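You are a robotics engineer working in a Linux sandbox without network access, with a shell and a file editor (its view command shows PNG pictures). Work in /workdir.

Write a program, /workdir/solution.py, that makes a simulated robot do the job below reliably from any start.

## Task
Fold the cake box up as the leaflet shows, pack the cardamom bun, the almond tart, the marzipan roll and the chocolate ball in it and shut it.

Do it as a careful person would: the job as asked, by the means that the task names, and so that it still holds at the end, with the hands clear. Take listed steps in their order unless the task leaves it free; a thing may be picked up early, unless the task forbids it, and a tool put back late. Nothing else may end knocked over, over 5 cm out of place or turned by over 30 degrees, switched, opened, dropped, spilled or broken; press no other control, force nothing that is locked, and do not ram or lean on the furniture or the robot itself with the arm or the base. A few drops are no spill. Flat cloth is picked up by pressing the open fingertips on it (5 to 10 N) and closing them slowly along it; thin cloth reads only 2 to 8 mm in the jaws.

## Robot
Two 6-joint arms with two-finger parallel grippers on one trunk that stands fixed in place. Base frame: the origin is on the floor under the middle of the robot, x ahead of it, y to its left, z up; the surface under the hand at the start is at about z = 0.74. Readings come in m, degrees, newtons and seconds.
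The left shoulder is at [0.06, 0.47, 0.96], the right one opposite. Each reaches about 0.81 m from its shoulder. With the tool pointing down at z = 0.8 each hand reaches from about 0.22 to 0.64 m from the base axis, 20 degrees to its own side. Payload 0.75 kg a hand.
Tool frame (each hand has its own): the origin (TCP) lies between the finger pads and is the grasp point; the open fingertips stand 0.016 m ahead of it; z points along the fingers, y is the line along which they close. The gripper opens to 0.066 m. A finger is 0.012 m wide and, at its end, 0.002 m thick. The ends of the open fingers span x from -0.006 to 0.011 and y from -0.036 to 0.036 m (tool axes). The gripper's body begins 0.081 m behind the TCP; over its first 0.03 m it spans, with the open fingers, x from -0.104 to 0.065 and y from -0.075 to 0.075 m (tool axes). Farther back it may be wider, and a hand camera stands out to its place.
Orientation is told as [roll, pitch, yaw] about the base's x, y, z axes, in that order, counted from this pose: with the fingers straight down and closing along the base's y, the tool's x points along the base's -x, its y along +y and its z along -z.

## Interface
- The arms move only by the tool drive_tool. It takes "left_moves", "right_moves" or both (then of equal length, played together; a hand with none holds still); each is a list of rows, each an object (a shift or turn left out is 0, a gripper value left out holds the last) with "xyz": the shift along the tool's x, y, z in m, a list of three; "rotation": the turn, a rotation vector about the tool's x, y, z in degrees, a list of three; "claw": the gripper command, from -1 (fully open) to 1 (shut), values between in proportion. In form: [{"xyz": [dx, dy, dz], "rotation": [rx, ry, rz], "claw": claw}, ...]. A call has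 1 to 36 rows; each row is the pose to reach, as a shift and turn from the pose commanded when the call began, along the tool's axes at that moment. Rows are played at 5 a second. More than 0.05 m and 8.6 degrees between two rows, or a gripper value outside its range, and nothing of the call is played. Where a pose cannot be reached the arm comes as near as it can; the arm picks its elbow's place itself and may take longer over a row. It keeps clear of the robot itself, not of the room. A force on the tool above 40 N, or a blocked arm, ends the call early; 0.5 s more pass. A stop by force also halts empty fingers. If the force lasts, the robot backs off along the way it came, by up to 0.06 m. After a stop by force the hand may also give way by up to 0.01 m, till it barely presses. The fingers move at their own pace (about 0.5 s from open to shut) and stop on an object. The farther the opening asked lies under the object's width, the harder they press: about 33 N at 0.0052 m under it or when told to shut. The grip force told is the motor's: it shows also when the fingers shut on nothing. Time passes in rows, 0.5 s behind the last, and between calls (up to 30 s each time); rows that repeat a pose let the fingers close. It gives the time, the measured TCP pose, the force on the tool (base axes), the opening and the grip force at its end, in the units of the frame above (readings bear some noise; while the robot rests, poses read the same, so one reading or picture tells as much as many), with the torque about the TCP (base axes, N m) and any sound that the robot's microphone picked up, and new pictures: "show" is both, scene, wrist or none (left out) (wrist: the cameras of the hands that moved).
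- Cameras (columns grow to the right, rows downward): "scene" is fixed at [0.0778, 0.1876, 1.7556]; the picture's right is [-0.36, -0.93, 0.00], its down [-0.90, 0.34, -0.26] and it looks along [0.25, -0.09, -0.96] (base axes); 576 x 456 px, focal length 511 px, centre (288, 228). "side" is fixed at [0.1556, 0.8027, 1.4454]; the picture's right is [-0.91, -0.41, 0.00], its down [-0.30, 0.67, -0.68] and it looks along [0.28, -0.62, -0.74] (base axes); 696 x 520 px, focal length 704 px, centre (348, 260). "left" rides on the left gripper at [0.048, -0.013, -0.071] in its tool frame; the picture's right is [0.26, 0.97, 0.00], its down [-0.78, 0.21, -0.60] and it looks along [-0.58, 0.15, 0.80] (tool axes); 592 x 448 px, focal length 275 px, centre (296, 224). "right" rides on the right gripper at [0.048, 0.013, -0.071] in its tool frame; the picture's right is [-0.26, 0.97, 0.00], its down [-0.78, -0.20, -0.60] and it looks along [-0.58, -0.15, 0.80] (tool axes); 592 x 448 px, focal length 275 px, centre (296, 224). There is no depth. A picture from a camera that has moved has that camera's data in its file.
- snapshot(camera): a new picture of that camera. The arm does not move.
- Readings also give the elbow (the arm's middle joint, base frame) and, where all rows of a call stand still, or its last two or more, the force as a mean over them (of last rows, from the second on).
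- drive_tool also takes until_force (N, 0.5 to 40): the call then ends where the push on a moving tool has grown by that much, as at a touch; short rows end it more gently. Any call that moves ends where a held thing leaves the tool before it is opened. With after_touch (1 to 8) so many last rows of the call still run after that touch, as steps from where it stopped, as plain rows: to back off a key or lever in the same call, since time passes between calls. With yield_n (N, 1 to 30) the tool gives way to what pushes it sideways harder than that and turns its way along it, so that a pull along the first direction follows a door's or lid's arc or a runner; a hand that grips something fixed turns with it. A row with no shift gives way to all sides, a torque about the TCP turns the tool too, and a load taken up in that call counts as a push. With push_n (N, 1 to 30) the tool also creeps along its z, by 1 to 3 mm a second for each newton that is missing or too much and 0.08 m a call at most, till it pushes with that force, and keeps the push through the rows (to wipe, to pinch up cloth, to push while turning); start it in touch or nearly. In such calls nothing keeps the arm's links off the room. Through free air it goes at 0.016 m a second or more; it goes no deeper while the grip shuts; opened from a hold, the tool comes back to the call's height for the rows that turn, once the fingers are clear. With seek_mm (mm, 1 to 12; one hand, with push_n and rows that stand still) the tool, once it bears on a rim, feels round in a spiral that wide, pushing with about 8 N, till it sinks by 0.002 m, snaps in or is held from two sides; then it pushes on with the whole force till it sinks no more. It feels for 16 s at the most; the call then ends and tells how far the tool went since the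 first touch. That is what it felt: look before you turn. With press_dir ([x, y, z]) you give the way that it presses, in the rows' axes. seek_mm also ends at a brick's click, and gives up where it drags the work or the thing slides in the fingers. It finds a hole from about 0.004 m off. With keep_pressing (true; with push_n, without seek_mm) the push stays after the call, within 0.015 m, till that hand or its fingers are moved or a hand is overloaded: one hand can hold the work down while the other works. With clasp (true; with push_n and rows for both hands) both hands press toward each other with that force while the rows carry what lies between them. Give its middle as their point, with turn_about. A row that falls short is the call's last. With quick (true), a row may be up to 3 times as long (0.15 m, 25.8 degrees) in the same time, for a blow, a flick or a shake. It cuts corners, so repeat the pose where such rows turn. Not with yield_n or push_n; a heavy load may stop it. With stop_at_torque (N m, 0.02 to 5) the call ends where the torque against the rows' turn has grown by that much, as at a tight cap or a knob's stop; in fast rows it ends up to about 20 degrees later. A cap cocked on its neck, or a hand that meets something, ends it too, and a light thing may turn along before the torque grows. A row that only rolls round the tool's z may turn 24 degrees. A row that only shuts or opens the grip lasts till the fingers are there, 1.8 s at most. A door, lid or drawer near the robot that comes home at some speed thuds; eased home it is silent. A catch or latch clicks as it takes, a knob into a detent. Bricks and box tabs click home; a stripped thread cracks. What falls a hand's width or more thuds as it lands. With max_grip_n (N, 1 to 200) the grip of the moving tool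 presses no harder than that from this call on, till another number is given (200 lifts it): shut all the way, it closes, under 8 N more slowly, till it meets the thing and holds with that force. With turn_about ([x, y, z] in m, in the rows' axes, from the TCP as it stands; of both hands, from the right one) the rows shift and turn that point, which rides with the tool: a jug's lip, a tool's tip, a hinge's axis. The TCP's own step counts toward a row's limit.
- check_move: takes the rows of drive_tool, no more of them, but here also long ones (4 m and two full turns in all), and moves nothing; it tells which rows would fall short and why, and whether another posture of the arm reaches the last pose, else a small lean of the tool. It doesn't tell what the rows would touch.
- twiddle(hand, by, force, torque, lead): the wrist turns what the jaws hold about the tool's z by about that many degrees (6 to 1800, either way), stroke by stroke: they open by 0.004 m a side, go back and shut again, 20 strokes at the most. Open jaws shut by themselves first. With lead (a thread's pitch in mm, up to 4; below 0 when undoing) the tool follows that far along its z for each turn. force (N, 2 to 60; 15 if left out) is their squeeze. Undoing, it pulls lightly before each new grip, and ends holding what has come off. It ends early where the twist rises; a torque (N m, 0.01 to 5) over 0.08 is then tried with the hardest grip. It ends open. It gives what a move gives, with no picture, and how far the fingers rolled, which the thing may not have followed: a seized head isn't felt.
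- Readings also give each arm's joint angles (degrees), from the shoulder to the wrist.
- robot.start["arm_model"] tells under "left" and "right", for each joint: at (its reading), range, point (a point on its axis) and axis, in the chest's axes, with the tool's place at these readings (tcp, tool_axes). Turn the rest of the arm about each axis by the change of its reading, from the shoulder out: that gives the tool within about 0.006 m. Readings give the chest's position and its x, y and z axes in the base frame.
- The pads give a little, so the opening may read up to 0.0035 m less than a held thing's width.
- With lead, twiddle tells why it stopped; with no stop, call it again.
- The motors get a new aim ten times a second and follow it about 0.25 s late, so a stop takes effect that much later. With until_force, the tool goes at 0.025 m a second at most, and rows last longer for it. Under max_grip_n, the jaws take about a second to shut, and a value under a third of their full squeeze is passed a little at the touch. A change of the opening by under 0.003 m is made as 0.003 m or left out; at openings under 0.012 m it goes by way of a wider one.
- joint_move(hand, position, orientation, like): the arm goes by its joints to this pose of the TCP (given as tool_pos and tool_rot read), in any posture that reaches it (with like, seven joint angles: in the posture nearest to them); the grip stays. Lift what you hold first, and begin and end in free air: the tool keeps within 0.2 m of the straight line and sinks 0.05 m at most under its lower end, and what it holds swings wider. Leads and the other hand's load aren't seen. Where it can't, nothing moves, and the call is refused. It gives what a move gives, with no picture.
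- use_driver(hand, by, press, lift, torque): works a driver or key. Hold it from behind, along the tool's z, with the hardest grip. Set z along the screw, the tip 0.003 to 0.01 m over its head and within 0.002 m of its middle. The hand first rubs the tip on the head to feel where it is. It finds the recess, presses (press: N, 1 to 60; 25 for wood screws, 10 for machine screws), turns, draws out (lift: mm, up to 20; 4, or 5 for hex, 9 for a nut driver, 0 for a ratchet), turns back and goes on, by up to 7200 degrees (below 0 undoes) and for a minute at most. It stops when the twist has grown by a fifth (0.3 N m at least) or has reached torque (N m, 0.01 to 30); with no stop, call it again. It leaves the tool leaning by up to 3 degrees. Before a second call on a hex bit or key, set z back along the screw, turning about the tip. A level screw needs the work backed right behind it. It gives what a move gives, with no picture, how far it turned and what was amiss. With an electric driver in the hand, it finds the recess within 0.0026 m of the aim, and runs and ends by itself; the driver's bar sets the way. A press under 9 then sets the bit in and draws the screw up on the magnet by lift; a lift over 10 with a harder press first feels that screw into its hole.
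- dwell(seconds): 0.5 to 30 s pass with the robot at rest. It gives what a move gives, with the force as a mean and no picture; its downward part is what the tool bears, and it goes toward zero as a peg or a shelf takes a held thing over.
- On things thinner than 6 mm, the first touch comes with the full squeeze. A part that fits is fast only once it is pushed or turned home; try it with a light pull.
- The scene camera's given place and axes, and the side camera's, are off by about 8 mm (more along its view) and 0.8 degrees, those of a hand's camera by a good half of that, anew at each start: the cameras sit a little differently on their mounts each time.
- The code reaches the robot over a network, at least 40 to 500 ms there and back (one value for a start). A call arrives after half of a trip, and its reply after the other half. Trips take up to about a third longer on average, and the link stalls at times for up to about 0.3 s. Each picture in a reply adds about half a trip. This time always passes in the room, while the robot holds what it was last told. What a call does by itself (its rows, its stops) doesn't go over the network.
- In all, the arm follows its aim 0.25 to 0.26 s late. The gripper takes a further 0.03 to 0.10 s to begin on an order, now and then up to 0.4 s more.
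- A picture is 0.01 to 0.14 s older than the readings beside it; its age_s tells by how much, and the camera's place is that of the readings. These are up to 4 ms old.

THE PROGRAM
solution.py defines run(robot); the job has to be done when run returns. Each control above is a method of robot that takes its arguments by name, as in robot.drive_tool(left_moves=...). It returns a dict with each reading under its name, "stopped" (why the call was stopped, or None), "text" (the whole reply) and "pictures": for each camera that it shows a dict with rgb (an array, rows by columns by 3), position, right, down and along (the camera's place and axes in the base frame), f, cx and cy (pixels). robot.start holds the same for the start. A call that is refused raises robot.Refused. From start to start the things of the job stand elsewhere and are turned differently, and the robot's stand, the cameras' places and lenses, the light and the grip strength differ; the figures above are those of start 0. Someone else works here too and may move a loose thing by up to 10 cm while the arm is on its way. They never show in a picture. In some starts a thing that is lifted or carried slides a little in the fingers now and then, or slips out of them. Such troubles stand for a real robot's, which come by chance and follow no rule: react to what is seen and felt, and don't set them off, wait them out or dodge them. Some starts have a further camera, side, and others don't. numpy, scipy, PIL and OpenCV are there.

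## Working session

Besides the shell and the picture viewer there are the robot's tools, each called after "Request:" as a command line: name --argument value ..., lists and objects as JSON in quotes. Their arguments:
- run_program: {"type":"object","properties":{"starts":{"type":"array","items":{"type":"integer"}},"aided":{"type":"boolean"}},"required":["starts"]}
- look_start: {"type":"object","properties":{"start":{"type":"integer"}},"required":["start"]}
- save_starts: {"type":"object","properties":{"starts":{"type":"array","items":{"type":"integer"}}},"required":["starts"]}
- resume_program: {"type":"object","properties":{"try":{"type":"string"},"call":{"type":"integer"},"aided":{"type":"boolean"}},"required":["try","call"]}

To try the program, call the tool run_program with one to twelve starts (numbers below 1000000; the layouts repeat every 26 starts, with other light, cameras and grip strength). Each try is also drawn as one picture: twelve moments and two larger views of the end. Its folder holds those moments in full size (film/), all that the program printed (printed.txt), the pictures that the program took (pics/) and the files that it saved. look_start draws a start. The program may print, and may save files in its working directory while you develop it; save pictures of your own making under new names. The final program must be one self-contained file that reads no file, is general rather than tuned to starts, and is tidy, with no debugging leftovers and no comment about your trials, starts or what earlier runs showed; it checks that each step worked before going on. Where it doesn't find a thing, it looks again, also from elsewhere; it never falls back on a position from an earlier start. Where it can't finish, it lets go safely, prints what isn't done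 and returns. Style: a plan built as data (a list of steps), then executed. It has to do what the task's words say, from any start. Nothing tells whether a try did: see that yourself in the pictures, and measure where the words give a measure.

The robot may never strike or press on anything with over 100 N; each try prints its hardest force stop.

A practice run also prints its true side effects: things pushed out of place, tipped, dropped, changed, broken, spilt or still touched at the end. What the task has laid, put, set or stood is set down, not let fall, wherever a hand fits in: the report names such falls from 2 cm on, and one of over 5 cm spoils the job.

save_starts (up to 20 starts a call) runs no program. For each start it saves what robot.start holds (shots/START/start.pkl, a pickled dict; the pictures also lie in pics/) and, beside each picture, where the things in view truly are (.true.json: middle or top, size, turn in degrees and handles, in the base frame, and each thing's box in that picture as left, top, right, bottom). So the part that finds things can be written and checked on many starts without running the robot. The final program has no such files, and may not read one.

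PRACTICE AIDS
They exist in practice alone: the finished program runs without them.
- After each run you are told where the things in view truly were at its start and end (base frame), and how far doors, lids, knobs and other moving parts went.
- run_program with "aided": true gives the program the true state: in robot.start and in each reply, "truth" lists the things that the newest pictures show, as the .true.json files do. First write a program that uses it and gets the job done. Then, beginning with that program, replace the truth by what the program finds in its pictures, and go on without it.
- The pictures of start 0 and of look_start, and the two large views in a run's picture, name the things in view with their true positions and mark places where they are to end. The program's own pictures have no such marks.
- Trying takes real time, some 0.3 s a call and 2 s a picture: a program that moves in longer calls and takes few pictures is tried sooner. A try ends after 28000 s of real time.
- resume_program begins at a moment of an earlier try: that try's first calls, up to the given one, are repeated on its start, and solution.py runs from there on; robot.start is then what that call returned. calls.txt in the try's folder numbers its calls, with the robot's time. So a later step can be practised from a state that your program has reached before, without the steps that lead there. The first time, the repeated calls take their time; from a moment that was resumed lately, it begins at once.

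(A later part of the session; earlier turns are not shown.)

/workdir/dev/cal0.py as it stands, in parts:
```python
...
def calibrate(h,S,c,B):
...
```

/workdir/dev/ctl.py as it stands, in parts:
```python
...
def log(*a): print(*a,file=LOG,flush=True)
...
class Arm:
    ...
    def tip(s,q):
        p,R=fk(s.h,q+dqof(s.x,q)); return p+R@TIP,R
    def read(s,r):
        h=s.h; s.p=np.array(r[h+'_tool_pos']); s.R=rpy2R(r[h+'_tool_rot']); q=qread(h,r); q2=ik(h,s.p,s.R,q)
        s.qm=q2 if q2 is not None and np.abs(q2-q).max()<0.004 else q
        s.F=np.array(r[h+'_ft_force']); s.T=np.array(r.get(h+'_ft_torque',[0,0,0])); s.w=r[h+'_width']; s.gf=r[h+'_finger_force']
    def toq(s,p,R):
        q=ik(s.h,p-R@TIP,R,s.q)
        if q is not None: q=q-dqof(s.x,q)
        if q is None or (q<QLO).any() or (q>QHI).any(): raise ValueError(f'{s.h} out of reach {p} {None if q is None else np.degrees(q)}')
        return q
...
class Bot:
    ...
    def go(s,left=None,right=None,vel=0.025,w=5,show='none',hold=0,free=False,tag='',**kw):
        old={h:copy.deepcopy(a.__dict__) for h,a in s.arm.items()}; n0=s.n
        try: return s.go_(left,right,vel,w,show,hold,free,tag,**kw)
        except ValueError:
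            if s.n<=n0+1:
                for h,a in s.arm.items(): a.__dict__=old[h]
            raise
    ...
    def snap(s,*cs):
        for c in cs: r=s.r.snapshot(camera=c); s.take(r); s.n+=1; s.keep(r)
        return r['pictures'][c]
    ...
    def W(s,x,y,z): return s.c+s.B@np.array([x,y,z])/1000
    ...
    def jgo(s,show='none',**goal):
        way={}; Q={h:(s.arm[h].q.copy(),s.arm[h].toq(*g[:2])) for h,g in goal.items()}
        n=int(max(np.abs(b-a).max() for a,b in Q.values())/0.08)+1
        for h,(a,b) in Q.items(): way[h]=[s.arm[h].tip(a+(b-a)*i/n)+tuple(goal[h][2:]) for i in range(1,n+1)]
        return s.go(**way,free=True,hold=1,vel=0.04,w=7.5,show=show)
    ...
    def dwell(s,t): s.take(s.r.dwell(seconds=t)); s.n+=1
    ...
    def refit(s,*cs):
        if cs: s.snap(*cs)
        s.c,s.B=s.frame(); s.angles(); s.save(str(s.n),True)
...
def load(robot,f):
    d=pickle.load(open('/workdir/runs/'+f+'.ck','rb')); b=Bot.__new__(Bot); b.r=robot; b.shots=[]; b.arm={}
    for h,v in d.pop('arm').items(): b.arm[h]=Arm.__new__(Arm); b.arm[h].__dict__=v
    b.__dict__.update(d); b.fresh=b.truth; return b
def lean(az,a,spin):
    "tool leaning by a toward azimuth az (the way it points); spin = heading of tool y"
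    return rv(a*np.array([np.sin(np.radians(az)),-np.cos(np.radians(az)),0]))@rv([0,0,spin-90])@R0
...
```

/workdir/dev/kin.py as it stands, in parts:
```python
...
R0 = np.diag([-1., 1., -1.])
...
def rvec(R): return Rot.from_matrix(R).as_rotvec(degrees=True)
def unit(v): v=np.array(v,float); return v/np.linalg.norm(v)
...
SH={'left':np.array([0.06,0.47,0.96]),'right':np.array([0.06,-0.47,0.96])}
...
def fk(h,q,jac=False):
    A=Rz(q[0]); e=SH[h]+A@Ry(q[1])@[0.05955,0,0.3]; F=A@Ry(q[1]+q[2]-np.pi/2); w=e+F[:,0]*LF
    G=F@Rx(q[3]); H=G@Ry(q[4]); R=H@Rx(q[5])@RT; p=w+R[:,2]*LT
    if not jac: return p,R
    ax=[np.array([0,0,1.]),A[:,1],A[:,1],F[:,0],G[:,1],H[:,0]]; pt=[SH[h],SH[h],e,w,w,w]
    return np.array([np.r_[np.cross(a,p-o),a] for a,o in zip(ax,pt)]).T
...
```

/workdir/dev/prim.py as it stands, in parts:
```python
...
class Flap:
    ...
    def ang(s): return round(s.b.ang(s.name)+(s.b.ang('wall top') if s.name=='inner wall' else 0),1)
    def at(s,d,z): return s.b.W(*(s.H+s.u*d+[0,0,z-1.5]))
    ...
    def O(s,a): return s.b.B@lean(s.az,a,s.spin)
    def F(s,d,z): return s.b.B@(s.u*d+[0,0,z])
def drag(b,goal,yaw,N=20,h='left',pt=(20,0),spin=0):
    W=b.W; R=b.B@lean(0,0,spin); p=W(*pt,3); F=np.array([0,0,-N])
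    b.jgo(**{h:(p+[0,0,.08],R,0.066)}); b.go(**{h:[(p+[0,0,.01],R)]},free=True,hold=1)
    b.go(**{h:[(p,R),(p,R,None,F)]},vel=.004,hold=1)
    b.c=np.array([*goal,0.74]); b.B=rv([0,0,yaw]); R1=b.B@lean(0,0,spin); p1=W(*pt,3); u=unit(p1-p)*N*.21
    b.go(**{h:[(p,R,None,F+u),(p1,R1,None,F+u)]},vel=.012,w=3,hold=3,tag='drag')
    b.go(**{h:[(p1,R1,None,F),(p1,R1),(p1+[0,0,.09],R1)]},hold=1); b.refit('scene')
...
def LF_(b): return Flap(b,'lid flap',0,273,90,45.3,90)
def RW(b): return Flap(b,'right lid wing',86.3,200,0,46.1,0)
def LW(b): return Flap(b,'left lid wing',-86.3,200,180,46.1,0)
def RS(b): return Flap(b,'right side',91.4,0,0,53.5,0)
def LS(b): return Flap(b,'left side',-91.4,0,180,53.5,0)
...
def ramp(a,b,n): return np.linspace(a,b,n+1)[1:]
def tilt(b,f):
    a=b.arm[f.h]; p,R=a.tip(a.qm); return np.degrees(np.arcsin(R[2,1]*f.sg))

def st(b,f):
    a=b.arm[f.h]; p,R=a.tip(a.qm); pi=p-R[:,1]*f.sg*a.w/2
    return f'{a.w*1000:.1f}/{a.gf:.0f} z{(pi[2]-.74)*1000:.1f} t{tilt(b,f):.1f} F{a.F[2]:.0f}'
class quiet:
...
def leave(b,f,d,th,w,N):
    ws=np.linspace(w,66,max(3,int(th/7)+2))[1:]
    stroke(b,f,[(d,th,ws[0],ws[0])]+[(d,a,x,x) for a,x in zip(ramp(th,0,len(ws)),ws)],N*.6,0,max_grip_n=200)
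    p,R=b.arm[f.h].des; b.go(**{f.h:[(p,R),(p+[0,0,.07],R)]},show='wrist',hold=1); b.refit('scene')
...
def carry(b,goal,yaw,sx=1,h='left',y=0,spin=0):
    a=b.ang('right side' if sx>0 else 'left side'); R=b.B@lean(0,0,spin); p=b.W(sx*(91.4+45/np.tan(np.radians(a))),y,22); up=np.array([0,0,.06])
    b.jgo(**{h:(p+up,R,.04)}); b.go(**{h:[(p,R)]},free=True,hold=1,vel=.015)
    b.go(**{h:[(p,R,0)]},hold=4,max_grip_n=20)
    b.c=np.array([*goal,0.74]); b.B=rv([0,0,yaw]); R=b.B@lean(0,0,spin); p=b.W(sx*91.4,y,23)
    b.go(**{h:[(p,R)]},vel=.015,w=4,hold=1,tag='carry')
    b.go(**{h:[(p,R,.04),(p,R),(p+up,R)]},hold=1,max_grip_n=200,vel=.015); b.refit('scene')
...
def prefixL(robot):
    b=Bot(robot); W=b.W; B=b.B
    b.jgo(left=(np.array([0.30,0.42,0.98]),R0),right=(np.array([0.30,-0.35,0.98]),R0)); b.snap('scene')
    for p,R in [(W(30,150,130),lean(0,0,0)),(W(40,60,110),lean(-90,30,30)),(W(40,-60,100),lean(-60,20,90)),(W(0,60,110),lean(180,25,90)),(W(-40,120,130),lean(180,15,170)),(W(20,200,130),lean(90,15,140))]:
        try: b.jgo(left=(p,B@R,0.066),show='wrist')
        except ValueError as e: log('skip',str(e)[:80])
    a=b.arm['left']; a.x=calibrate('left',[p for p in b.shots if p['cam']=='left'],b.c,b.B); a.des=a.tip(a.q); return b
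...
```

```bash
cd /workdir
cat > dev/a10.py <<'EOF'
import json,glob,numpy as np
for s in range(26):
    T={}
    for f in glob.glob(f'shots/{s}/pics/*.true.json'):
        d=json.load(open(f)); 
        for t in (d if isinstance(d,list) else d.get('things',[])): T[t['name']]=t
    b=T['cake box']; L=T.get('cake box leaflet'); tr=T.get('cake tray')
    o=f"{s:2d} box {b['centre'][0]:.3f} {b['centre'][1]:.3f} {b['yaw']:4.0f} "
    if L:
        a=np.radians(L['yaw']+90); n=np.array([np.cos(a),np.sin(a)]); u=np.array([-n[1],n[0]]); c=np.array(L['centre'][:2])-n*.076
        p,q=c-u*.21,c+u*.21; o+=f"| foot ({p[0]:.3f},{p[1]:.3f}) ({q[0]:.3f},{q[1]:.3f}) "
    if tr: o+=f"| tray {tr['centre'][0]:.3f} {tr['centre'][1]:.3f} {tr['yaw']:.0f}"
    print(o, 'side' if glob.glob(f'shots/{s}/pics/*side.png') else '')
EOF
python3 dev/a10.py; python3 -c "
import json,glob
d=json.load(open(glob.glob('/workdir/shots/3/pics/*side.true.json')[0]))
for t in (d if isinstance(d,list) else d['things']): print(t)" | cut -c1-420
```

```text
 0 box 0.313 0.167  -15 | tray 0.452 -0.149 -157 side
 1 box 0.360 0.041    7 | tray 0.455 -0.321 -13 side
 2 box 0.364 0.149   -4 | tray 0.459 -0.251 -89 side
 3 box 0.373 0.099   -2 | tray 0.460 -0.217 -41 side
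 4 box 0.289 0.186   15 | tray 0.444 -0.190 22 side
 5 box 0.344 0.155   11 | tray 0.428 -0.162 -127 side
 6 box 0.418 0.093   12  side
 7 box 0.320 0.179   23 | tray 0.420 -0.175 -122 side
 8 box 0.250 0.158   34 | foot (0.534,-0.024) (0.520,0.396) | tray 0.377 -0.229 -96 side
 9 box 0.248 0.113   30 | foot (0.503,-0.176) (0.525,0.244) | tray 0.318 -0.272 22 side
10 box 0.385 0.105    6 | tray 0.474 -0.295 98 side
11 box 0.337 0.249  -27  side
12 box 0.292 0.198   27 | foot (0.597,-0.008) (0.531,0.407) | tray 0.449 -0.210 18 side
13 box 0.285 0.204   21 | foot (0.575,-0.107) (0.575,0.313) | tray 0.413 -0.151 -104 side
14 box 0.299 0.220  -16 | tray 0.425 -0.167 -120 side
15 box 0.307 0.123  -18 | tray 0.436 -0.254 -5 side
16 box 0.407 0.261   13  side
17 box 0.457 0.190  -19 | tray 0.418 -0.149 176 side
18 box 0.305 0.243   20 | foot (0.486,0.061) (0.602,0.465)  side
19 box 0.314 0.130   -5 | tray 0.367 -0.235 47 side
20 box 0.445 0.101   -2 | tray 0.474 -0.232 178 side
21 box 0.330 0.185   33 | tray 0.344 -0.204 23 side
22 box 0.378 0.155    2 | tray 0.344 -0.198 -163 side
23 box 0.448 0.181    2 | tray 0.361 -0.132 160 side
24 box 0.418 0.211   -3 | tray 0.402 -0.197 175 side
25 box 0.384 0.087  -10 | tray 0.446 -0.227 96 side
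{'name': 'cake box', 'centre': [0.373, 0.099, 0.741], 'size': [0.183, 0.153, 0.003], 'yaw': -2.0, 'tilt': 0, 'foot_top_z': [0.74, 0.743], 'box': [351, 256, 466, 347]}
{'name': 'cardamom bun', 'centre': [0.399, -0.226, 0.757], 'size': [0.054, 0.054, 0.026], 'yaw': -41.0, 'tilt': 0, 'foot_top_z': [0.744, 0.77], 'box': [430, 176, 453, 195]}
{'name': 'cake box inside', 'top': [0.373, 0.101, 0.743], 'size': [0.156, 0.116], 'yaw': -2.0}
{'name': 'almond tart', 'centre': [0.522, -0.211, 0.757], 'size': [0.063, 0.045, 0.026], 'yaw': 43.0, 'tilt': 0, 'foot_top_z': [0.744, 0.769], 'box': [377, 167, 403, 185]}
{'name': 'marzipan roll', 'centre': [0.457, -0.153, 0.756], 'size': [0.068, 0.026, 0.023], 'yaw': 54.0, 'tilt': 2, 'foot_top_z': [0.744, 0.768], 'box': [394, 188, 423, 209]}
{'name': 'chocolate ball', 'centre': [0.459, -0.283, 0.759], 'size': [0.035, 0.035, 0.03], 'yaw': -41.0, 'tilt': 0, 'foot_top_z': [0.744, 0.773], 'box': [416, 157, 431, 171]}
{'name': 'cake tray', 'centre': [0.46, -0.217, 0.745], 'size': [0.17, 0.19, 0.01], 'yaw': -41.0, 'tilt': 0, 'foot_top_z': [0.74, 0.75], 'box': [366, 153, 466, 219]}
{'name': 'cake box inner wall', 'centre': [0.368, -0.063, 0.741], 'handles': [[0.368, -0.081, 0.741]], 'moves': 'turns', 'axis': [-1.0, 0.03, 0.0], 'pivot': [0.369, -0.037, 0.741], 'now': -0.0, 'shut_open': [90.0, 0.0], 'box': [392, 222, 476, 263]}
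{'name': 'cake box left side', 'centre': [0.255, 0.103, 0.741], 'moves': 'turns', 'axis': [0.03, 1.0, 0.0], 'pivot': [0.281, 0.102, 0.741], 'now': -0.0, 'shut_open': [90.0, 0.0], 'box': [444, 285, 491, 356]}
{'name': 'cake box left front ear', 'centre': [0.252, 0.0, 0.741], 'handles': [[0.262, -0.023, 0.741]], 'moves': 'turns', 'axis': [-1.0, 0.03, 0.0], 'pivot': [0.252, 0.03, 0.741], 'now': -0.0, 'shut_open': [90.0, 0.0], 'box': [467, 264, 495, 293]}
{'name': 'cake box wall top', 'centre': [0.369, -0.034, 0.741], 'moves': 'turns', 'axis': [-1.0, 0.03, 0.0], 'pivot': [0.369, -0.03, 0.741], 'now': -0.0, 'shut_open': [90.0, 0.0], 'box': [391, 237, 471, 265]}
{'name': 'cake box front wall', 'centre': [0.37, -0.004, 0.741], 'moves': 'turns', 'axis': [-1.0, 0.03, 0.0], 'pivot': [0.371, 0.023, 0.741], 'now': -0.0, 'shut_open': [90.0, 0.0], 'box': [381, 238, 473, 284]}
{'name': 'cake box left back ear', 'centre': [0.258, 0.205, 0.741], 'handles': [[0.269, 0.228, 0.741]], 'moves': 'turns', 'axis': [1.0, -0.03, 0.0], 'pivot': [0.256, 0.176, 0.741], 'now': 0.0, 'shut_open': [90.0, 0.0], 'box': [436, 346, 471, 382]}
{'name': 'cake box right front ear', 'centre': [0.488, -0.006, 0.741], 'handles': [[0.483, -0.029, 0.741]], 'moves': 'turns', 'axis': [-1.0, 0.03, 0.0], 'pivot': [0.489, 0.023, 0.741], 'now': -0.0, 'shut_open': [90.0, 0.0], 'box': [358, 232, 389, 257]}
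{'name': 'cake box back wall', 'centre': [0.376, 0.203, 0.741], 'moves': 'turns', 'axis': [1.0, -0.03, 0.0], 'pivot': [0.375, 0.176, 0.741], 'now': -0.0, 'shut_open': [90.0, 0.0], 'box': [340, 313, 443, 371]}
{'name': 'cake box right side', 'centre': [0.491, 0.096, 0.741], 'moves': 'turns', 'axis': [-0.03, -1.0, 0.0], 'pivot': [0.464, 0.097, 0.741], 'now': -0.0, 'shut_open': [90.0, 0.0], 'box': [328, 249, 380, 311]}
```

```bash
cd /workdir; for r in 046 047 048 051 052 053; do echo "## $r"; grep -E '^---' runs/${r}_start19/log.txt | sed -E 's/ +/ /g' | tail -12 | cut -c1-150; done; ls runs/003_start3 runs/003_start3/pics | head -30
```

```text
## 046
--- 807 gripped 0 1 82 | 83 84 76 79 | [ -0. -144. 34.] 10.2/0 [-1. -2. 2.] box [336. 109.] -8 
--- 809 lift 48 1 71 | 80 82 78 80 | [ -0. -98. 75.] 6.9/10 [ -7. -21. 2.] box [336. 109.] -8 
--- 811 back 22 1 77 | 80 82 77 79 | [ -1. -124. 100.] 39.6/0 [-1. -3. -8.] box [336. 110.] -8 
--- 815 landed 22 1 77 | 80 82 77 79 | [ 1. -113. 26.] 65.5/0 [ -4. -10. 6.] box [336. 110.] -8 
--- 817 arc60 54 1 77 | 78 81 79 81 | [ -1. -76. 55.] 66.0/1 [-1. -7. -7.] box [336. 110.] -8 
--- 819 arc85 82 1 77 | 77 80 87 88 | [ -2. -59. 63.] 65.8/1 [ -4. -17. 5.] box [336. 111.] -8 
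--- 821 unlean 91 6 94 | 79 80 92 93 | [ -3. -60. 55.] 40.0/0 [ -8. -28. 13.] box [336. 111.] -8 
--- 823 down 90 6 110 | 81 82 90 90 | [ -2. -60. 45.] 34.9/25 [ 3. 11. 34.] box [336. 111.] -8 
--- 825 close 90 10 116 | 83 83 90 90 | [ -2. -63. 42.] 30.0/15 [ 5. 24. 14.] box [336. 111.] -8 
--- 827 squeeze 90 14 121 | 84 84 90 90 | [ -2. -66. 41.] 23.2/26 [ 0. 12. 16.] box [336. 111.] -8 
--- 829 open 90 21 124 | 86 86 90 90 | [ -2. -66. 31.] 26.8/2 [ -5. -11. 12.] box [336. 111.] -8 
## 047
--- 807 gripped 0 1 82 | 83 84 76 79 | [ -0. -144. 34.] 10.2/0 [-1. -2. 2.] box [336. 109.] -8 
--- 809 lift 48 1 71 | 80 82 78 80 | [ -0. -98. 75.] 6.9/10 [ -7. -21. 2.] box [336. 109.] -8 
--- 811 back 22 1 77 | 80 82 77 79 | [ -1. -124. 99.] 39.4/0 [-1. -3. -8.] box [336. 110.] -8 
--- 815 landed 22 1 77 | 80 82 77 79 | [ 1. -113. 26.] 65.5/0 [ -4. -11. 6.] box [336. 110.] -8 
--- 817 arc60 52 1 77 | 79 81 79 81 | [ -2. -77. 53.] 66.0/1 [-1. -6. -7.] box [336. 110.] -8 
--- 819 arc85 82 1 77 | 77 80 87 88 | [ -2. -59. 63.] 65.8/1 [ -4. -17. 6.] box [336. 111.] -8 
--- 821 unlean 91 3 94 | 80 80 96 97 | [ -2. -57. 56.] 40.6/3 [ -5. -17. 15.] box [336. 111.] -8 
--- 823 down1 90 9 114 | 82 82 90 90 | [ -2. -60. 40.] 37.4/0 [-1. 3. 20.] box [336. 111.] -8 
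--- 825 down2 90 22 116 | 84 84 90 90 | [ -2. -62. 30.] 31.9/12 [-4. -5. 24.] box [336. 111.] -8 
--- 827 close1 90 36 119 | 86 86 90 90 | [ -2. -67. 22.] 23.7/11 [ 4. 20. 5.] box [336. 111.] -8 
--- 829 close2 90 49 122 | 87 87 90 90 | [ -2. -71. 18.] 14.5/3 [3. 6. 0.] box [336. 111.] -8 
## 048
--- 815 landed 22 1 77 | 80 82 77 79 | [ 1. -113. 26.] 65.5/0 [ -4. -11. 6.] box [336. 110.] -8 
--- 817 arc60 54 1 77 | 78 81 79 81 | [ -2. -76. 54.] 66.0/1 [-1. -6. -6.] box [336. 110.] -8 
--- 819 arc85 81 1 77 | 77 80 87 88 | [ -1. -59. 63.] 65.8/1 [ -4. -17. 5.] box [336. 111.] -8 
--- 821 unlean 92 3 94 | 80 80 97 98 | [ -2. -57. 56.] 41.1/4 [ -5. -18. 14.] box [336. 111.] -8 
--- 823 down1 91 3 103 | 81 82 95 96 | [ -1. -57. 50.] 39.9/9 [-1. 3. 28.] box [336. 111.] -8 
--- 825 down2 90 20 117 | 84 84 90 90 | [ -1. -62. 31.] 32.3/13 [-0. 9. 24.] box [336. 111.] -8 
--- 827 close1 90 36 121 | 86 86 90 90 | [ -1. -67. 21.] 23.2/9 [ 6. 26. 8.] box [336. 111.] -8 
--- 829 close2 90 51 121 | 87 87 90 90 | [ -1. -72. 15.] 14.7/2 [4. 9. 1.] box [336. 110.] -8 
--- 831 squeeze 90 59 121 | 88 88 90 90 | [ -1. -74. 14.] 8.3/23 [ 5. 17. 16.] box [337. 110.] -8 
--- 833 pull 90 60 120 | 88 88 90 90 | [ -1. -74. 14.] 8.3/22 [ 0. 6. 22.] box [337. 110.] -8 
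--- 835 open 86 36 98 | 88 88 89 89 | [ -1. -60. 10.] 40.2/2 [ -9. -26. 2.] box [336. 94.] -8 
--- 837 off 83 24 104 | 88 88 89 89 | [ -7. -70. 56.] 43.9/27 [ 7. 20. -25.] box [336. 94.] -8 16
## 051
--- 751 push 13 7 63 | 85 78 80 80 | [ -5. -141. 41.] 0.0/22 [-1. -4. -1.] box [337. 110.] -9 
--- 753 h30 22 9 75 | 85 78 80 80 | [ -9. -124. 56.] 0.0/22 [-2. -8. -1.] box [337. 110.] -9 
--- 755 h45 25 11 90 | 85 78 80 80 | [ -9. -108. 63.] 0.0/22 [ -5. -16. 1.] box [337. 111.] -9 
--- 757 h72 22 8 92 | 85 78 80 80 | [ -9. -89. 58.] 47.9/1 [ -8. -24. 2.] box [337. 111.] -8 
--- 759 r110 25 10 118 | 85 78 82 83 | [ -8. -78. 46.] 39.4/1 [ -9. -28. 3.] box [337. 111.] -8 
--- 761 r130 17 10 141 | 85 78 85 85 | [ -7. -75. 29.] 39.3/1 [ -8. -21. 5.] box [337. 111.] -8 
--- 763 r150 5 10 155 | 85 78 82 82 | [ -6. -77. 16.] 31.9/0 [-3. -8. 7.] box [337. 111.] -8 
--- 765 r165 3 23 154 | 85 78 81 80 | [ -6. -78. 8.] 22.3/0 [2. 9. 7.] box [337. 111.] -8 
--- 767 squeeze 9 8 89 | 80 77 81 80 | [ -2. -80. 5.] 0.0/22 [ 5. 16. -1.] box [337. 112.] -9 
--- 769 open 9 8 89 | 80 77 81 80 | [ -3. -80. 8.] 23.6/0 [ -6. -15. -2.] box [337. 112.] -9 
## 052
--- 840 h25 21 10 44 | 82 86 64 78 | [ -1. -145. 63.] 0.0/22 [ 1. -3. -9.] box [336. 108.] -8 
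--- 842 h62 58 12 49 | 71 81 77 82 | [ -5. -101. 80.] 24.9/0 [ -6. -15. 5.] box [336. 109.] -8 
--- 844 r92 76 10 71 | 71 80 84 86 | [ -4. -73. 67.] 38.2/0 [ -8. -17. 13.] box [336. 109.] -8 
## 053
--- 840 h25 22 11 44 | 81 86 64 78 | [ -1. -144. 65.] 0.0/22 [ 3. 3. -8.] box [336. 108.] -8 
--- 842 h62 58 12 50 | 71 81 77 82 | [ -4. -101. 81.] 24.9/0 [ -5. -14. 4.] box [336. 109.] -8 
--- 844 r92 75 11 71 | 71 80 84 86 | [ -4. -74. 67.] 38.5/0 [ -7. -15. 14.] box [336. 109.] -8 
--- 846 r120 85 9 70 | 72 80 97 88 | [ -3. -64. 66.] 36.2/1 [ -9. -15. 21.] box [336. 109.] -8 
--- 848 r150 90 9 72 | 73 80 105 91 | [ -3. -60. 65.] 28.1/4 [ -8. -15. 26.] box [336. 109.] -8 
--- 850 r165 91 10 75 | 75 80 108 93 | [ -3. -59. 63.] 21.7/4 [ -9. -18. 28.] box [336. 109.] -8 
--- 852 squeeze 95 35 46 | 78 78 119 122 | [ -3. -62. 61.] 0.0/14 [-2. 3. 33.] box [336. 109.] -8 
--- 854 drag 95 33 49 | 78 78 122 121 | [ -4. -62. 61.] 0.0/0 [ 4. 13. 6.] box [336. 109.] -8 
runs/003_start3:
calls.txt
film
film.png
pics
printed.txt
solution.py

runs/003_start3/pics:
000_left.json
000_left.png
000_right.json
000_right.png
000_scene.json
000_scene.png
000_side.json
000_side.png
001_left.json
001_left.png
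001_scene.json
001_scene.png
002_left.json
002_left.png
002_scene.json
002_scene.png
014_left.json
014_left.png
015_side.json
015_side.png
016_scene.json
```

```bash
cd /workdir; cat > dev/a9.py <<'EOF'
exec(open('dev/kin.py').read())
import sys
KP=np.array([43,265,227,10.4,37,10.4])
for d in sys.argv[1:]:
    D=pickle.load(open(f'runs/{d}/data.pkl','rb'))
    for e in D[:int(os.environ.get('N',44))]:
        if not e['stop']:
            J=fk(e['h'],e['qm'],True); tau=J[:3].T@e['F']; dq=e['qc']-e['qm']; u=unit((fk(e['h'],e['qm'])[0]-SH[e['h']])*[1,1,0])
            print(f"{e['tag']:5s}",'Kdq',np.round(KP*dq,1),'-JF',np.round(-tau,1)[:3],'Fr,Fz',round(e['F']@u),round(e['F'][2]),'lag',np.round(np.degrees(e['lag'][1:3]),1),'q',np.round(np.degrees(e['qm'][1:3]),2))
EOF
python3 dev/a9.py 058_start28 | sed -E 's/ +/ /g'
```

```text
 Kdq [-1. -4.5 0.6 0.2 -0. -0.2] -JF [0.3 0.4 3.6] Fr,Fz 10 3 lag [-1.1 0.4] q [-19.67 122.71]
 Kdq [-0.1 -3.4 0.6 -0.1 -0. 0. ] -JF [-0.3 0.4 4. ] Fr,Fz 12 3 lag [-1.1 0.4] q [-15.47 118.77]
 Kdq [-0.2 3.1 -2.8 0.2 -0.1 -0. ] -JF [-0.2 -0.5 -3.6] Fr,Fz -11 1 lag [ 1.1 -0.4] q [ 13.99 107.08]
 Kdq [-0.1 3.5 -1. 0.2 -0.1 -0.2] -JF [0.1 2.6 2.3] Fr,Fz 2 6 lag [1.1 0.4] q [ 19.36 109.56]
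 Kdq [-0.3 2.3 -1.3 0.2 -0.1 -0.2] -JF [-0.2 -0.1 -3.7] Fr,Fz -13 2 lag [ 1.1 -0.4] q [27.21 94.37]
 Kdq [ 0.3 3.9 -2.3 0.1 0.3 0. ] -JF [ 0.9 -1.2 -4.4] Fr,Fz -14 0 lag [ 1.1 -0.4] q [33.14 83.2 ]
 Kdq [-0. -5.3 1.4 0.1 -0.1 -0.1] -JF [-0.2 0.2 4.2] Fr,Fz 13 -2 lag [-1.1 0.4] q [ 13.59 108. ]
 Kdq [ 0.3 -4. -0.3 0.2 0. 0. ] -JF [0.7 0.5 4.5] Fr,Fz 13 -1 lag [-1.1 0.4] q [ 12.55 109.56]
 Kdq [-0.4 2.7 -1.4 0.1 -0.1 -0.1] -JF [-0.2 -0.6 -3.7] Fr,Fz -11 2 lag [ 1.1 -0.4] q [ 24.05 101. ]
 Kdq [ 0. 1.6 2.3 0. -0.1 0. ] -JF [-0.3 2.4 1.7] Fr,Fz 1 5 lag [1.1 0.4] q [ 32.57 103.01]
 Kdq [-0. 8. 2.7 0.1 -0. -0. ] -JF [0.5 8.4 6.5] Fr,Fz 7 16 lag [1.1 0.4] q [ 33.41 103.75]
drag Kdq [ 1.1 8.2 0.7 0.4 0.1 -0.2] -JF [3.4 5. 0.2] Fr,Fz -7 15 lag [ 0.2 -0.1] q [ 32.88 104.54]
 Kdq [ 0. -6.3 -2.4 0.2 0.3 -0.1] -JF [-0. -3.4 -2.1] Fr,Fz 0 -8 lag [-1.1 -0.4] q [ 22.22 101.41]
 Kdq [ 0. -4. 1.2 0.1 -0.1 0.1] -JF [-0.3 0. 4. ] Fr,Fz 12 -4 lag [-1.1 0.4] q [ 13.55 119.86]
 Kdq [ 0.1 5.5 0.1 0. -0.1 0. ] -JF [-0.4 2.4 2.2] Fr,Fz 3 5 lag [1.1 0.4] q [ 22.9 121.59]
 Kdq [-0. 6.5 1.1 0. 0. -0.1] -JF [-0.3 5.5 3.2] Fr,Fz 1 15 lag [1.1 0.4] q [ 24.83 121.54]
LS20 Kdq [-0.1 8. 2. -0. 0.2 -0.1] -JF [-1. 4.5 0.6] Fr,Fz -4 15 lag [1.1 0.4] q [ 24.79 121.54]
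LS30 Kdq [-0.2 10.4 3.5 -0. 0.3 -0.2] -JF [-1.1 7.1 5.3] Fr,Fz 5 17 lag [1.1 0.4] q [ 24.78 121.51]
LS40 Kdq [-0.2 13.8 4.9 -0.2 0.5 -0.1] -JF [-1.9 10.6 10. ] Fr,Fz 14 22 lag [1.1 0.4] q [ 24.72 121.57]
LS50 Kdq [-0.3 17.1 6.6 -0.2 0.7 -0.2] -JF [-2. 12.3 9.6] Fr,Fz 10 29 lag [1.1 0.4] q [ 24.72 121.57]
 Kdq [-0.1 -3.6 -4.3 0.1 0.3 -0.1] -JF [-0.1 -3.2 -2.2] Fr,Fz -1 -9 lag [-1.1 -0.4] q [ 12.41 120.24]
 Kdq [-0.4 -4.6 2.1 0.2 -0.3 -0.3] -JF [0.5 0.1 3.3] Fr,Fz 10 -5 lag [-1.1 0.4] q [ -2.08 143.33]
 Kdq [ 0.2 3.4 2. 0.1 -0.2 -0. ] -JF [-0.3 2.2 2.3] Fr,Fz 3 6 lag [1.1 0.4] q [ 11.39 145.3 ]
 Kdq [ 0. 5.7 2. 0.3 0.2 -0.2] -JF [-0.1 4.7 2.4] Fr,Fz 0 19 lag [1.1 0.4] q [ 13.29 145.54]
LW20 Kdq [-0. 6.3 2.4 0.3 0.5 -0.3] -JF [-0.6 4.8 2.8] Fr,Fz 1 19 lag [1.1 0.4] q [ 13.29 145.6 ]
LW30 Kdq [-0.1 7.6 3.1 0.3 0.8 -0.4] -JF [-0.1 7. 7. ] Fr,Fz 9 21 lag [1.1 0.4] q [ 13.29 145.63]
LW40 Kdq [-0.1 9.8 4.6 0.3 0.9 -0.4] -JF [-0.6 7.7 6.8] Fr,Fz 8 25 lag [1.1 0.4] q [ 13.31 145.57]
LW50 Kdq [-0.1 12. 5.7 0.3 1.2 -0.4] -JF [-1.1 8.5 9. ] Fr,Fz 13 24 lag [1.1 0.4] q [ 13.32 145.6 ]
LW60 Kdq [ 0. 14.5 6.8 0.2 1.4 -0.3] -JF [-0.9 11.2 13. ] Fr,Fz 20 30 lag [1.1 0.4] q [ 13.28 145.64]
LW40 Kdq [-0.1 10.1 4.4 0.3 0.8 -0.4] -JF [-0.2 8.6 10.2] Fr,Fz 16 22 lag [1.1 0.4] q [ 13.23 145.63]
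LW25 Kdq [-0. 7.1 2.3 0.3 0.4 -0.3] -JF [-0.1 4.9 3.9] Fr,Fz 4 17 lag [1.1 0.4] q [ 13.2 145.7]
 Kdq [-0.6 -5.9 -2.6 0.2 0.6 -0.3] -JF [ 0.1 -2.5 -2.1] Fr,Fz 0 -10 lag [-1.1 -0.4] q [ -3.81 143.07]
 Kdq [-0.1 0.6 -0.7 0. 0.1 -0. ] -JF [-0.3 -2.9 -6.2] Fr,Fz -21 0 lag [ 1.1 -0.4] q [49.24 58.35]
 Kdq [-0. 4.4 -2.7 0. -0.1 -0. ] -JF [-0. 3. 2.6] Fr,Fz 5 4 lag [1.1 0.4] q [53.32 61.78]
 Kdq [-0.1 8.8 -1.4 -0.1 -0. -0. ] -JF [-1. 10.4 6.5] Fr,Fz 6 17 lag [1.1 0.4] q [54.25 61.44]
IW20 Kdq [-0.3 12.2 -0. -0.2 -0.2 -0.1] -JF [-2.1 10.5 3.9] Fr,Fz -6 21 lag [1.1 0.4] q [54.24 61.54]
IW30 Kdq [-0.5 17.3 1.6 -0.2 -0.2 -0.1] -JF [-2.4 18.7 11.3] Fr,Fz 9 31 lag [1.1 0.4] q [54.13 61.69]
IW25 Kdq [-0.5 14.3 1.2 -0.1 -0.3 -0.1] -JF [-1.7 13. 4.9] Fr,Fz -7 26 lag [1.1 0.4] q [54.22 61.48]
 Kdq [ 0. -10.6 -1.1 0. -0.1 0.1] -JF [ 0.1 -4.1 -2.3] Fr,Fz -1 -7 lag [-1.1 -0.4] q [48.55 57.4 ]
 Kdq [ 0. -7.9 0.9 0.1 -0.1 -0. ] -JF [ 0.2 -0.2 4.2] Fr,Fz 14 -5 lag [-1.1 0.4] q [ 23.86 101.54]
 Kdq [-0. 0.9 1.5 0.1 -0.1 -0.1] -JF [0.1 2.8 2.4] Fr,Fz 3 5 lag [1.1 0.4] q [ 32.45 103.35]
 Kdq [-0. 7.3 2.6 0.1 0. -0. ] -JF [-0. 9.8 8. ] Fr,Fz 10 18 lag [1.1 0.4] q [ 33.27 103.9 ]
drag Kdq [-0.5 3.9 5. -0.1 -0.1 -0.2] -JF [-2. 7.1 7.7] Fr,Fz 13 12 lag [-1.1 0.4] q [ 30.81 109.03]
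```

```bash
cd /workdir
cat > dev/prim2.py <<'EOF'
def borne(A):
    u=unit((A.p-SH[A.h])*[1,1,0]); return A.F[2]+np.clip(.3*(A.F@u),-4,4)
def bear(b,h,pose,N):
    "press with feedback; pose(n) gives the way point; returns the feed-forward that gives N"
    A=b.arm[h]; n=N*.7
    for i in range(7):
        r=b.go(**{h:[pose(n)]},hold=1)
        if r['stopped']: n*=.7; continue
        e=N-borne(A)
        if abs(e)<3 or e>0 and np.linalg.norm(A.F)>32: break
        n=np.clip(n+np.clip(e*1.1,-8,9),3,58)
    return n
def seat(b,f,N,d,th=-3.0,w=.066):
    R=f.O(th); p=f.at(d,3); o=-f.sg*w/2
    b.jgo(**{f.h:(p+[0,0,.07]-R[:,1]*o,R,w)})
    b.go(**{f.h:[(p+[0,0,.01],R,None,None,o)]},free=True,hold=1)
    b.go(**{f.h:[(p,R,None,None,o)]},vel=.004)
    return bear(b,f.h,lambda n:(p,R,None,f.F(0,-n),o),N)
def stroke(b,f,rows,n,pull,**kw):
    s=unit((f.at(0,0)-SH[f.h])*[1,1,0])@b.B@f.u
    way=[(f.at(d,3),f.O(th),None if g is None else g/1000,f.F(-pull,-n*np.interp(th,[8,25],[1,.88+.12*s])),-f.sg*w/2000) for d,th,w,g in rows]
    return b.go(**{f.h:way},vel=.04,w=8.01,**kw)
def nudge(A,n,N): return np.clip(n+np.clip((N-borne(A))*.5,-5,4),3,58)
def IW(b): return Flap(b,'inner wall',0,-136.4,-90,51.6,90)
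def short(f): return ''.join(k[0] for k in f.name.split())
def first4(b,f,N=25,G=10,D=4,stops=(10,21,32)):
    A=b.arm[f.h]; L=f.L; w=min(66,L+D+5); w1=L+D; a=-1.3; n=seat(b,f,N-2,-D,a,w/1000)
    drop=lambda: -np.radians(tilt(b,f))*w; tq=lambda: A.T@A.R[:,0]*f.sg
    T0=tq(); o=[]
    for i in range(12):
        e=N-borne(A); o.append(f'{drop():.1f}:{tq()-T0:.2f}')
        if (abs(tq()-T0)>.35 and drop()>1.9 or drop()>2.9) and e<6: break
        if e<0 or np.linalg.norm(A.F)<33: n=np.clip(n+np.clip(e*.7,-5,5),3,58)
        if drop()<2.9: a-=np.clip((2.2-drop())*.6,.25,.7)
        if stroke(b,f,[(-D,a,w,None)],n,0,hold=1)['stopped']: n*=.7
    o=[f'n{n:.0f} a{a:.1f} T{T0:.1f}']+o[-2:]
    stroke(b,f,[(-D,a,w,w1-10),(-D,a,(w+w1)/2,w1-10),(-D,a,w1,w1-10)],n,0,hold=6,max_grip_n=G)
    o+=[f'| {A.w*1000-w1:.1f}/{A.gf:.0f} {drop():.1f} F{borne(A):.0f}']; w=A.w*1000
    for c in stops:
        if A.gf<3 or A.w*1000<w1-8: break
        stroke(b,f,[(-D,x,w,None) for x in ramp(a,c,12 if a<0 else 7)],n,0,hold=1,show='wrist'); a=c
        o+=[f'|{A.w*1000-w1:.1f}/{A.gf:.0f} F{borne(A):.0f} {f.ang()-tilt(b,f):.0f}']; w=A.w*1000
        n=nudge(A,n,N)
    leave(b,f,-D,max(a,1),A.w*1000,n); log('---',b.n,short(f),G,*o,'=>',f.ang())
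def again(b,f,N=22,G=8,top=46,Dm=22,wait=1):
    A=b.arm[f.h]; L=f.L; rho=f.ang(); D=min(Dm,61-L*cs(rho)[0],rho*.6); n=seat(b,f,N,-D,0)
    w=D+L*cs(rho)[0]; stroke(b,f,[(-D,0,x,0) for x in ramp(66,w,3)],n,0,hold=4,max_grip_n=G); o=[f'D{D:.0f} n{n:.0f}']
    e=np.sqrt(max(0,L*L-(A.w*1000-D+1)**2))
    def wid(t): c,s=cs(t); return D*c+np.sqrt(max(4,L*L-(e+D*s)**2))
    for a,c in ((0,top/2),(top/2,top)):
        stroke(b,f,[(-D,t,wid(t),None) for t in ramp(a,c,8)],n,0,hold=2); n=nudge(A,n,N); o+=[f'|{A.w*1000:.0f}/{A.gf:.0f} F{borne(A):.0f}']
    stroke(b,f,[(-D,top,A.w*1000,None)],n,0,hold=wait*5,show='wrist'); o+=[f.ang()]
    leave(b,f,-D,top,A.w*1000,n); log('---',b.n,'  again',*o,'=>',f.ang())
def fold(b,f,goal=152,D=38,N=22,G=20,top=45,wait=6):
    A=b.arm[f.h]; n=seat(b,f,N,-D,0); w=D*cs(goal)[1]/cs(goal-top)[1]
    stroke(b,f,[(-D,t,66,None) for t in ramp(0,top,8)],n,0); n=nudge(A,n,N)
    stroke(b,f,[(-D,top,x,x) for x in ramp(66,w,12)],n,0,hold=3,max_grip_n=G); o=[goal,f'n{n:.0f}',st(b,f)]
    b.dwell(wait); b.snap('left'); sd=f.name.split()[0]; o+=[f.ang()]
    stroke(b,f,[(-D,top,x,x) for x in ramp(w,66,6)]+[(-D,t,66,None) for t in ramp(top,0,6)],n*.7,0,max_grip_n=200)
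    p,R=A.des; b.go(**{f.h:[(p,R),(p+[0,0,.08],R)]},show='wrist',hold=1); b.refit('scene')
    log('---',b.n,'  fold',*o,'=>',f.ang(),b.ang(sd+' front ear') if 'side' in f.name else '',np.round(b.c[:2]*1000))
def place(b,home,yaw=0,tol=.012):
    for i in range(3):
        if np.linalg.norm(b.c[:2]-home)<tol and abs(rvec(b.B)[2]-yaw)<7: return
        if b.ang('right side')>50: carry(b,home,yaw)
        else: drag(b,home,yaw,pt=(0,30),spin=90)
def raise_(b,F,home,goal):
    for i in range(9):
        a=F(b).ang()
        if a>=goal: return True
        place(b,home)
        if a<7: first4(b,F(b),G=(10,8,12)[i%3])
        elif a<55: again(b,F(b))
        else: fold(b,F(b),min(160,max(140,goal+66+(3 if a>80 else 0))))
def ear(b,sx,sy,a1=160,R=44,N=22,h='left',wait=2,r=28,lift=7):
    name=('right' if sx>0 else 'left')+(' back' if sy>0 else ' front')+' ear'; A=b.arm[h]; side=name.split()[0]+' side'
    a0=b.ang(name); a0=max(a0,-12) if a0<0 else a0; out=max(0,50*cs(b.ang(side))[0])
    u=lambda a: np.array([-sx*cs(a)[1],sy*cs(a)[0]]); O=np.array([sx*91.4,sy*73.3]); P=O+R*u(a1)
    hd=lambda v: np.degrees(np.arctan2(v[1],v[0])); ab=min(b.ang(name),a0)
    C=O+(r-6*(ab<-5))*u(ab)+12*u(ab-90); sl=hd(u(a0-80)) if ab>-5 else hd(C-P)
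    path=[]; aa=np.linspace(a0,a1-7,15)
    for a in aa:
        C=O+np.interp(a,[a0,a1],[r,R])*u(a)+(3+max(0,out*cs(a)[0])*.5)*u(a-90); v=C-P; path.append((hd(v),min(66,np.linalg.norm(v))))
    S=np.degrees(np.unwrap(np.radians([sl]+[p[0] for p in path]))); Wd=[66]+[p[1] for p in path]
    def pose(s,w,flip,z=3,F=None,a=0):
        d=np.array(cs(s)); k=np.array([sx*np.interp(a,[35,90],[-7,6]),0]); v=k-d*(k@d)+lift*d
        return (b.W(*P,z),b.B@lean(hd(v),np.linalg.norm(v),s+180*flip),w/1000,F,(-1 if flip==0 else 1)*w/2000)
    def cost(flip):
        try: q=np.unwrap([A.toq(*pose(s,0,flip)[:2])[5] for s in S]); return abs(q).max()
        except ValueError: return 9
    flip=min((0,1),key=cost)
    p,Rr,_,_,o=pose(sl,66,flip,85,a=a0); b.jgo(**{h:(p-Rr[:,1]*o,Rr,.066)})
    b.go(**{h:[pose(sl,66,flip,12,a=a0)]},free=True,hold=1,vel=.02); b.go(**{h:[pose(sl,66,flip,a=a0)]},vel=.004,show='wrist')
    n=bear(b,h,lambda n:pose(sl,66,flip,F=[0,0,-n],a=a0),N); o=[flip,round(ab),b.ang(name),f'n{n:.0f}']
    rows=list(zip(S[1:],Wd[1:],aa))
    for k in (rows[:3],rows[3:9],rows[9:]):
        b.go(**{h:[pose(s,w,flip,F=[0,0,-n],a=a) for s,w,a in k]},w=8,show='wrist',hold=wait*5 if k[-1] is rows[-1] else 0); n=nudge(A,n,N)
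        o+=['|',round(b.ang(name)),round(b.ang(side)),f'{A.w*1000:.0f}/{A.gf:.0f} F{borne(A):.0f}']
    k=int(np.argmin(np.abs(aa-.52*a1))); s=S[1+k]; w=min(66,Wd[1+k]+12); F=[0,0,-n*.8]
    b.go(**{h:[pose(a,x,flip,F=F,a=99) for a,x in zip(ramp(S[-1],s,6),ramp(Wd[-1],w,6))]+[pose(s,w,flip,a=99),pose(s,w,flip,85,a=99)]},w=8,vel=.02,hold=1); b.refit('scene')
    log('---',b.n,name,*o,'=>',b.ang(name),b.ang(side),np.round(b.c[:2]*1000),round(rvec(b.B)[2]))
EOF
python3 - <<'EOF'
import numpy as np
cs=lambda a:np.array([np.cos(np.radians(a)),np.sin(np.radians(a))])
u=lambda a:np.array([-cs(a)[1],cs(a)[0]])
for R,a1 in((44,160),(44,150),(36,160)):
  P=R*u(a1)
  for ab in(0,-12,-20,-30):
    out=[]
    for s in (-110,-100,-90,-80,-70,-60,-50,-40,-30,-20,-10):
        T=P+66*u(s); out.append((round(T@u(ab)),round(T@u(ab-90))))
    print(R,a1,ab,out)
EOF
```

```text
44 160 0 [(-64, 47), (-53, 50), (-41, 51), (-30, 50), (-19, 47), (-8, 42), (1, 36), (9, 27), (16, 18), (21, 8), (24, -4)]
44 160 -12 [(-53, 59), (-41, 60), (-30, 58), (-19, 55), (-9, 50), (1, 43), (8, 35), (15, 25), (19, 14), (22, 3), (22, -8)]
44 160 -20 [(-44, 66), (-33, 65), (-21, 62), (-11, 57), (-2, 51), (7, 42), (13, 33), (18, 23), (21, 11), (22, 0), (21, -11)]
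44 160 -30 [(-32, 73), (-21, 70), (-10, 65), (-1, 58), (7, 50), (14, 41), (19, 30), (22, 19), (23, 8), (22, -4), (19, -15)]
44 150 0 [(-61, 40), (-50, 43), (-38, 44), (-27, 43), (-16, 40), (-5, 35), (4, 29), (12, 20), (19, 11), (24, 1), (27, -11)]
44 150 -12 [(-51, 52), (-40, 52), (-28, 51), (-17, 48), (-7, 42), (2, 35), (10, 27), (16, 17), (21, 7), (24, -4), (24, -16)]
44 150 -20 [(-43, 58), (-32, 57), (-21, 54), (-10, 50), (-1, 43), (7, 35), (14, 25), (19, 15), (22, 4), (23, -8), (22, -19)]
44 150 -30 [(-33, 65), (-21, 62), (-11, 57), (-2, 51), (7, 42), (13, 33), (18, 23), (21, 11), (22, 0), (21, -11), (18, -23)]
36 160 0 [(-56, 50), (-45, 53), (-34, 54), (-22, 53), (-11, 50), (-1, 45), (9, 38), (17, 30), (23, 21), (28, 10), (31, -1)]
36 160 -12 [(-45, 60), (-33, 61), (-22, 60), (-11, 56), (-1, 51), (9, 44), (16, 36), (23, 26), (27, 15), (30, 4), (30, -7)]
36 160 -20 [(-36, 66), (-25, 65), (-13, 62), (-3, 57), (6, 51), (15, 42), (21, 33), (26, 23), (29, 11), (30, 0), (29, -11)]
36 160 -30 [(-24, 71), (-13, 68), (-2, 63), (7, 57), (15, 49), (22, 39), (27, 29), (30, 18), (31, 6), (30, -5), (27, -16)]
```

```bash
cd /workdir; python3 - <<'EOF'
s=open('dev/prim2.py').read()
s=s.replace("a0=b.ang(name); a0=max(a0,-12) if a0<0 else a0; out","ab=b.ang(name); a0=max(0,ab); out")
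s=s.replace("; ab=min(b.ang(name),a0)\n    C=O+(r-6*(ab<-5))*u(ab)+12*u(ab-90); sl=hd(u(a0-80)) if ab>-5 else hd(C-P)","; sl=hd(u(a0-80))")
open('dev/prim2.py','w').write(s)
EOF
cat > dev/e41.py <<'EOF'
def prefix2(robot):
    b=prefixL(robot); b.jgo(left=(np.array([0.30,0.42,0.98]),R0)); W=b.W; B=b.B
    for p,R in [(W(40,-150,130),lean(90,20,90)),(W(40,-60,100),lean(70,40,130)),(W(0,-70,110),lean(110,35,180)),(W(0,-100,90),lean(90,35,60)),(W(-20,-170,110),lean(90,5,170)),(W(-30,-160,120),lean(120,20,0))]:
        try: b.jgo(right=(p,B@R,0.066),show='wrist')
        except ValueError as e: log('--- skip',str(e)[:80])
    a=b.arm['right']; a.x=calibrate('right',[p for p in b.shots if p['cam']=='right'],b.c,b.B); a.des=a.tip(a.q)
    b.jgo(right=(np.array([0.30,-0.35,0.98]),R0)); return b
def run(robot):
    b=prefix2(robot)
    with quiet():
      try:
        P1=(.36,.19); P2=(.412,.21)
        raise_(b,RS,P1,55); raise_(b,RW,P1,70); raise_(b,LF_,P1,70)
        raise_(b,LS,P2,55); raise_(b,LW,P2,70); raise_(b,IW,P2,7)
        P1=(.385,.22)
        raise_(b,LS,P1,86); raise_(b,RS,P1,86)
        for sx,sy in ((-1,1),(-1,-1),(1,1),(1,-1)):
            place(b,P1 if sx<0 else (.36,.225),tol=.02); ear(b,sx,sy)
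        place(b,(.335,.11),-5); b.refit('scene'); log('---',b.n,'done')
      except ValueError as e: log('---',b.n,str(e)[:200])
EOF
cat > mk2.sh <<'EOF'
cd /workdir; cat dev/kin.py dev/vis0.py dev/cal0.py dev/ctl.py dev/prim.py dev/prim2.py $(for a in "$@"; do echo dev/$a.py; done) > solution.py; python3 -m py_compile solution.py
EOF
chmod +x mk2.sh; ./mk2.sh e41
```

```text
(no output)
```

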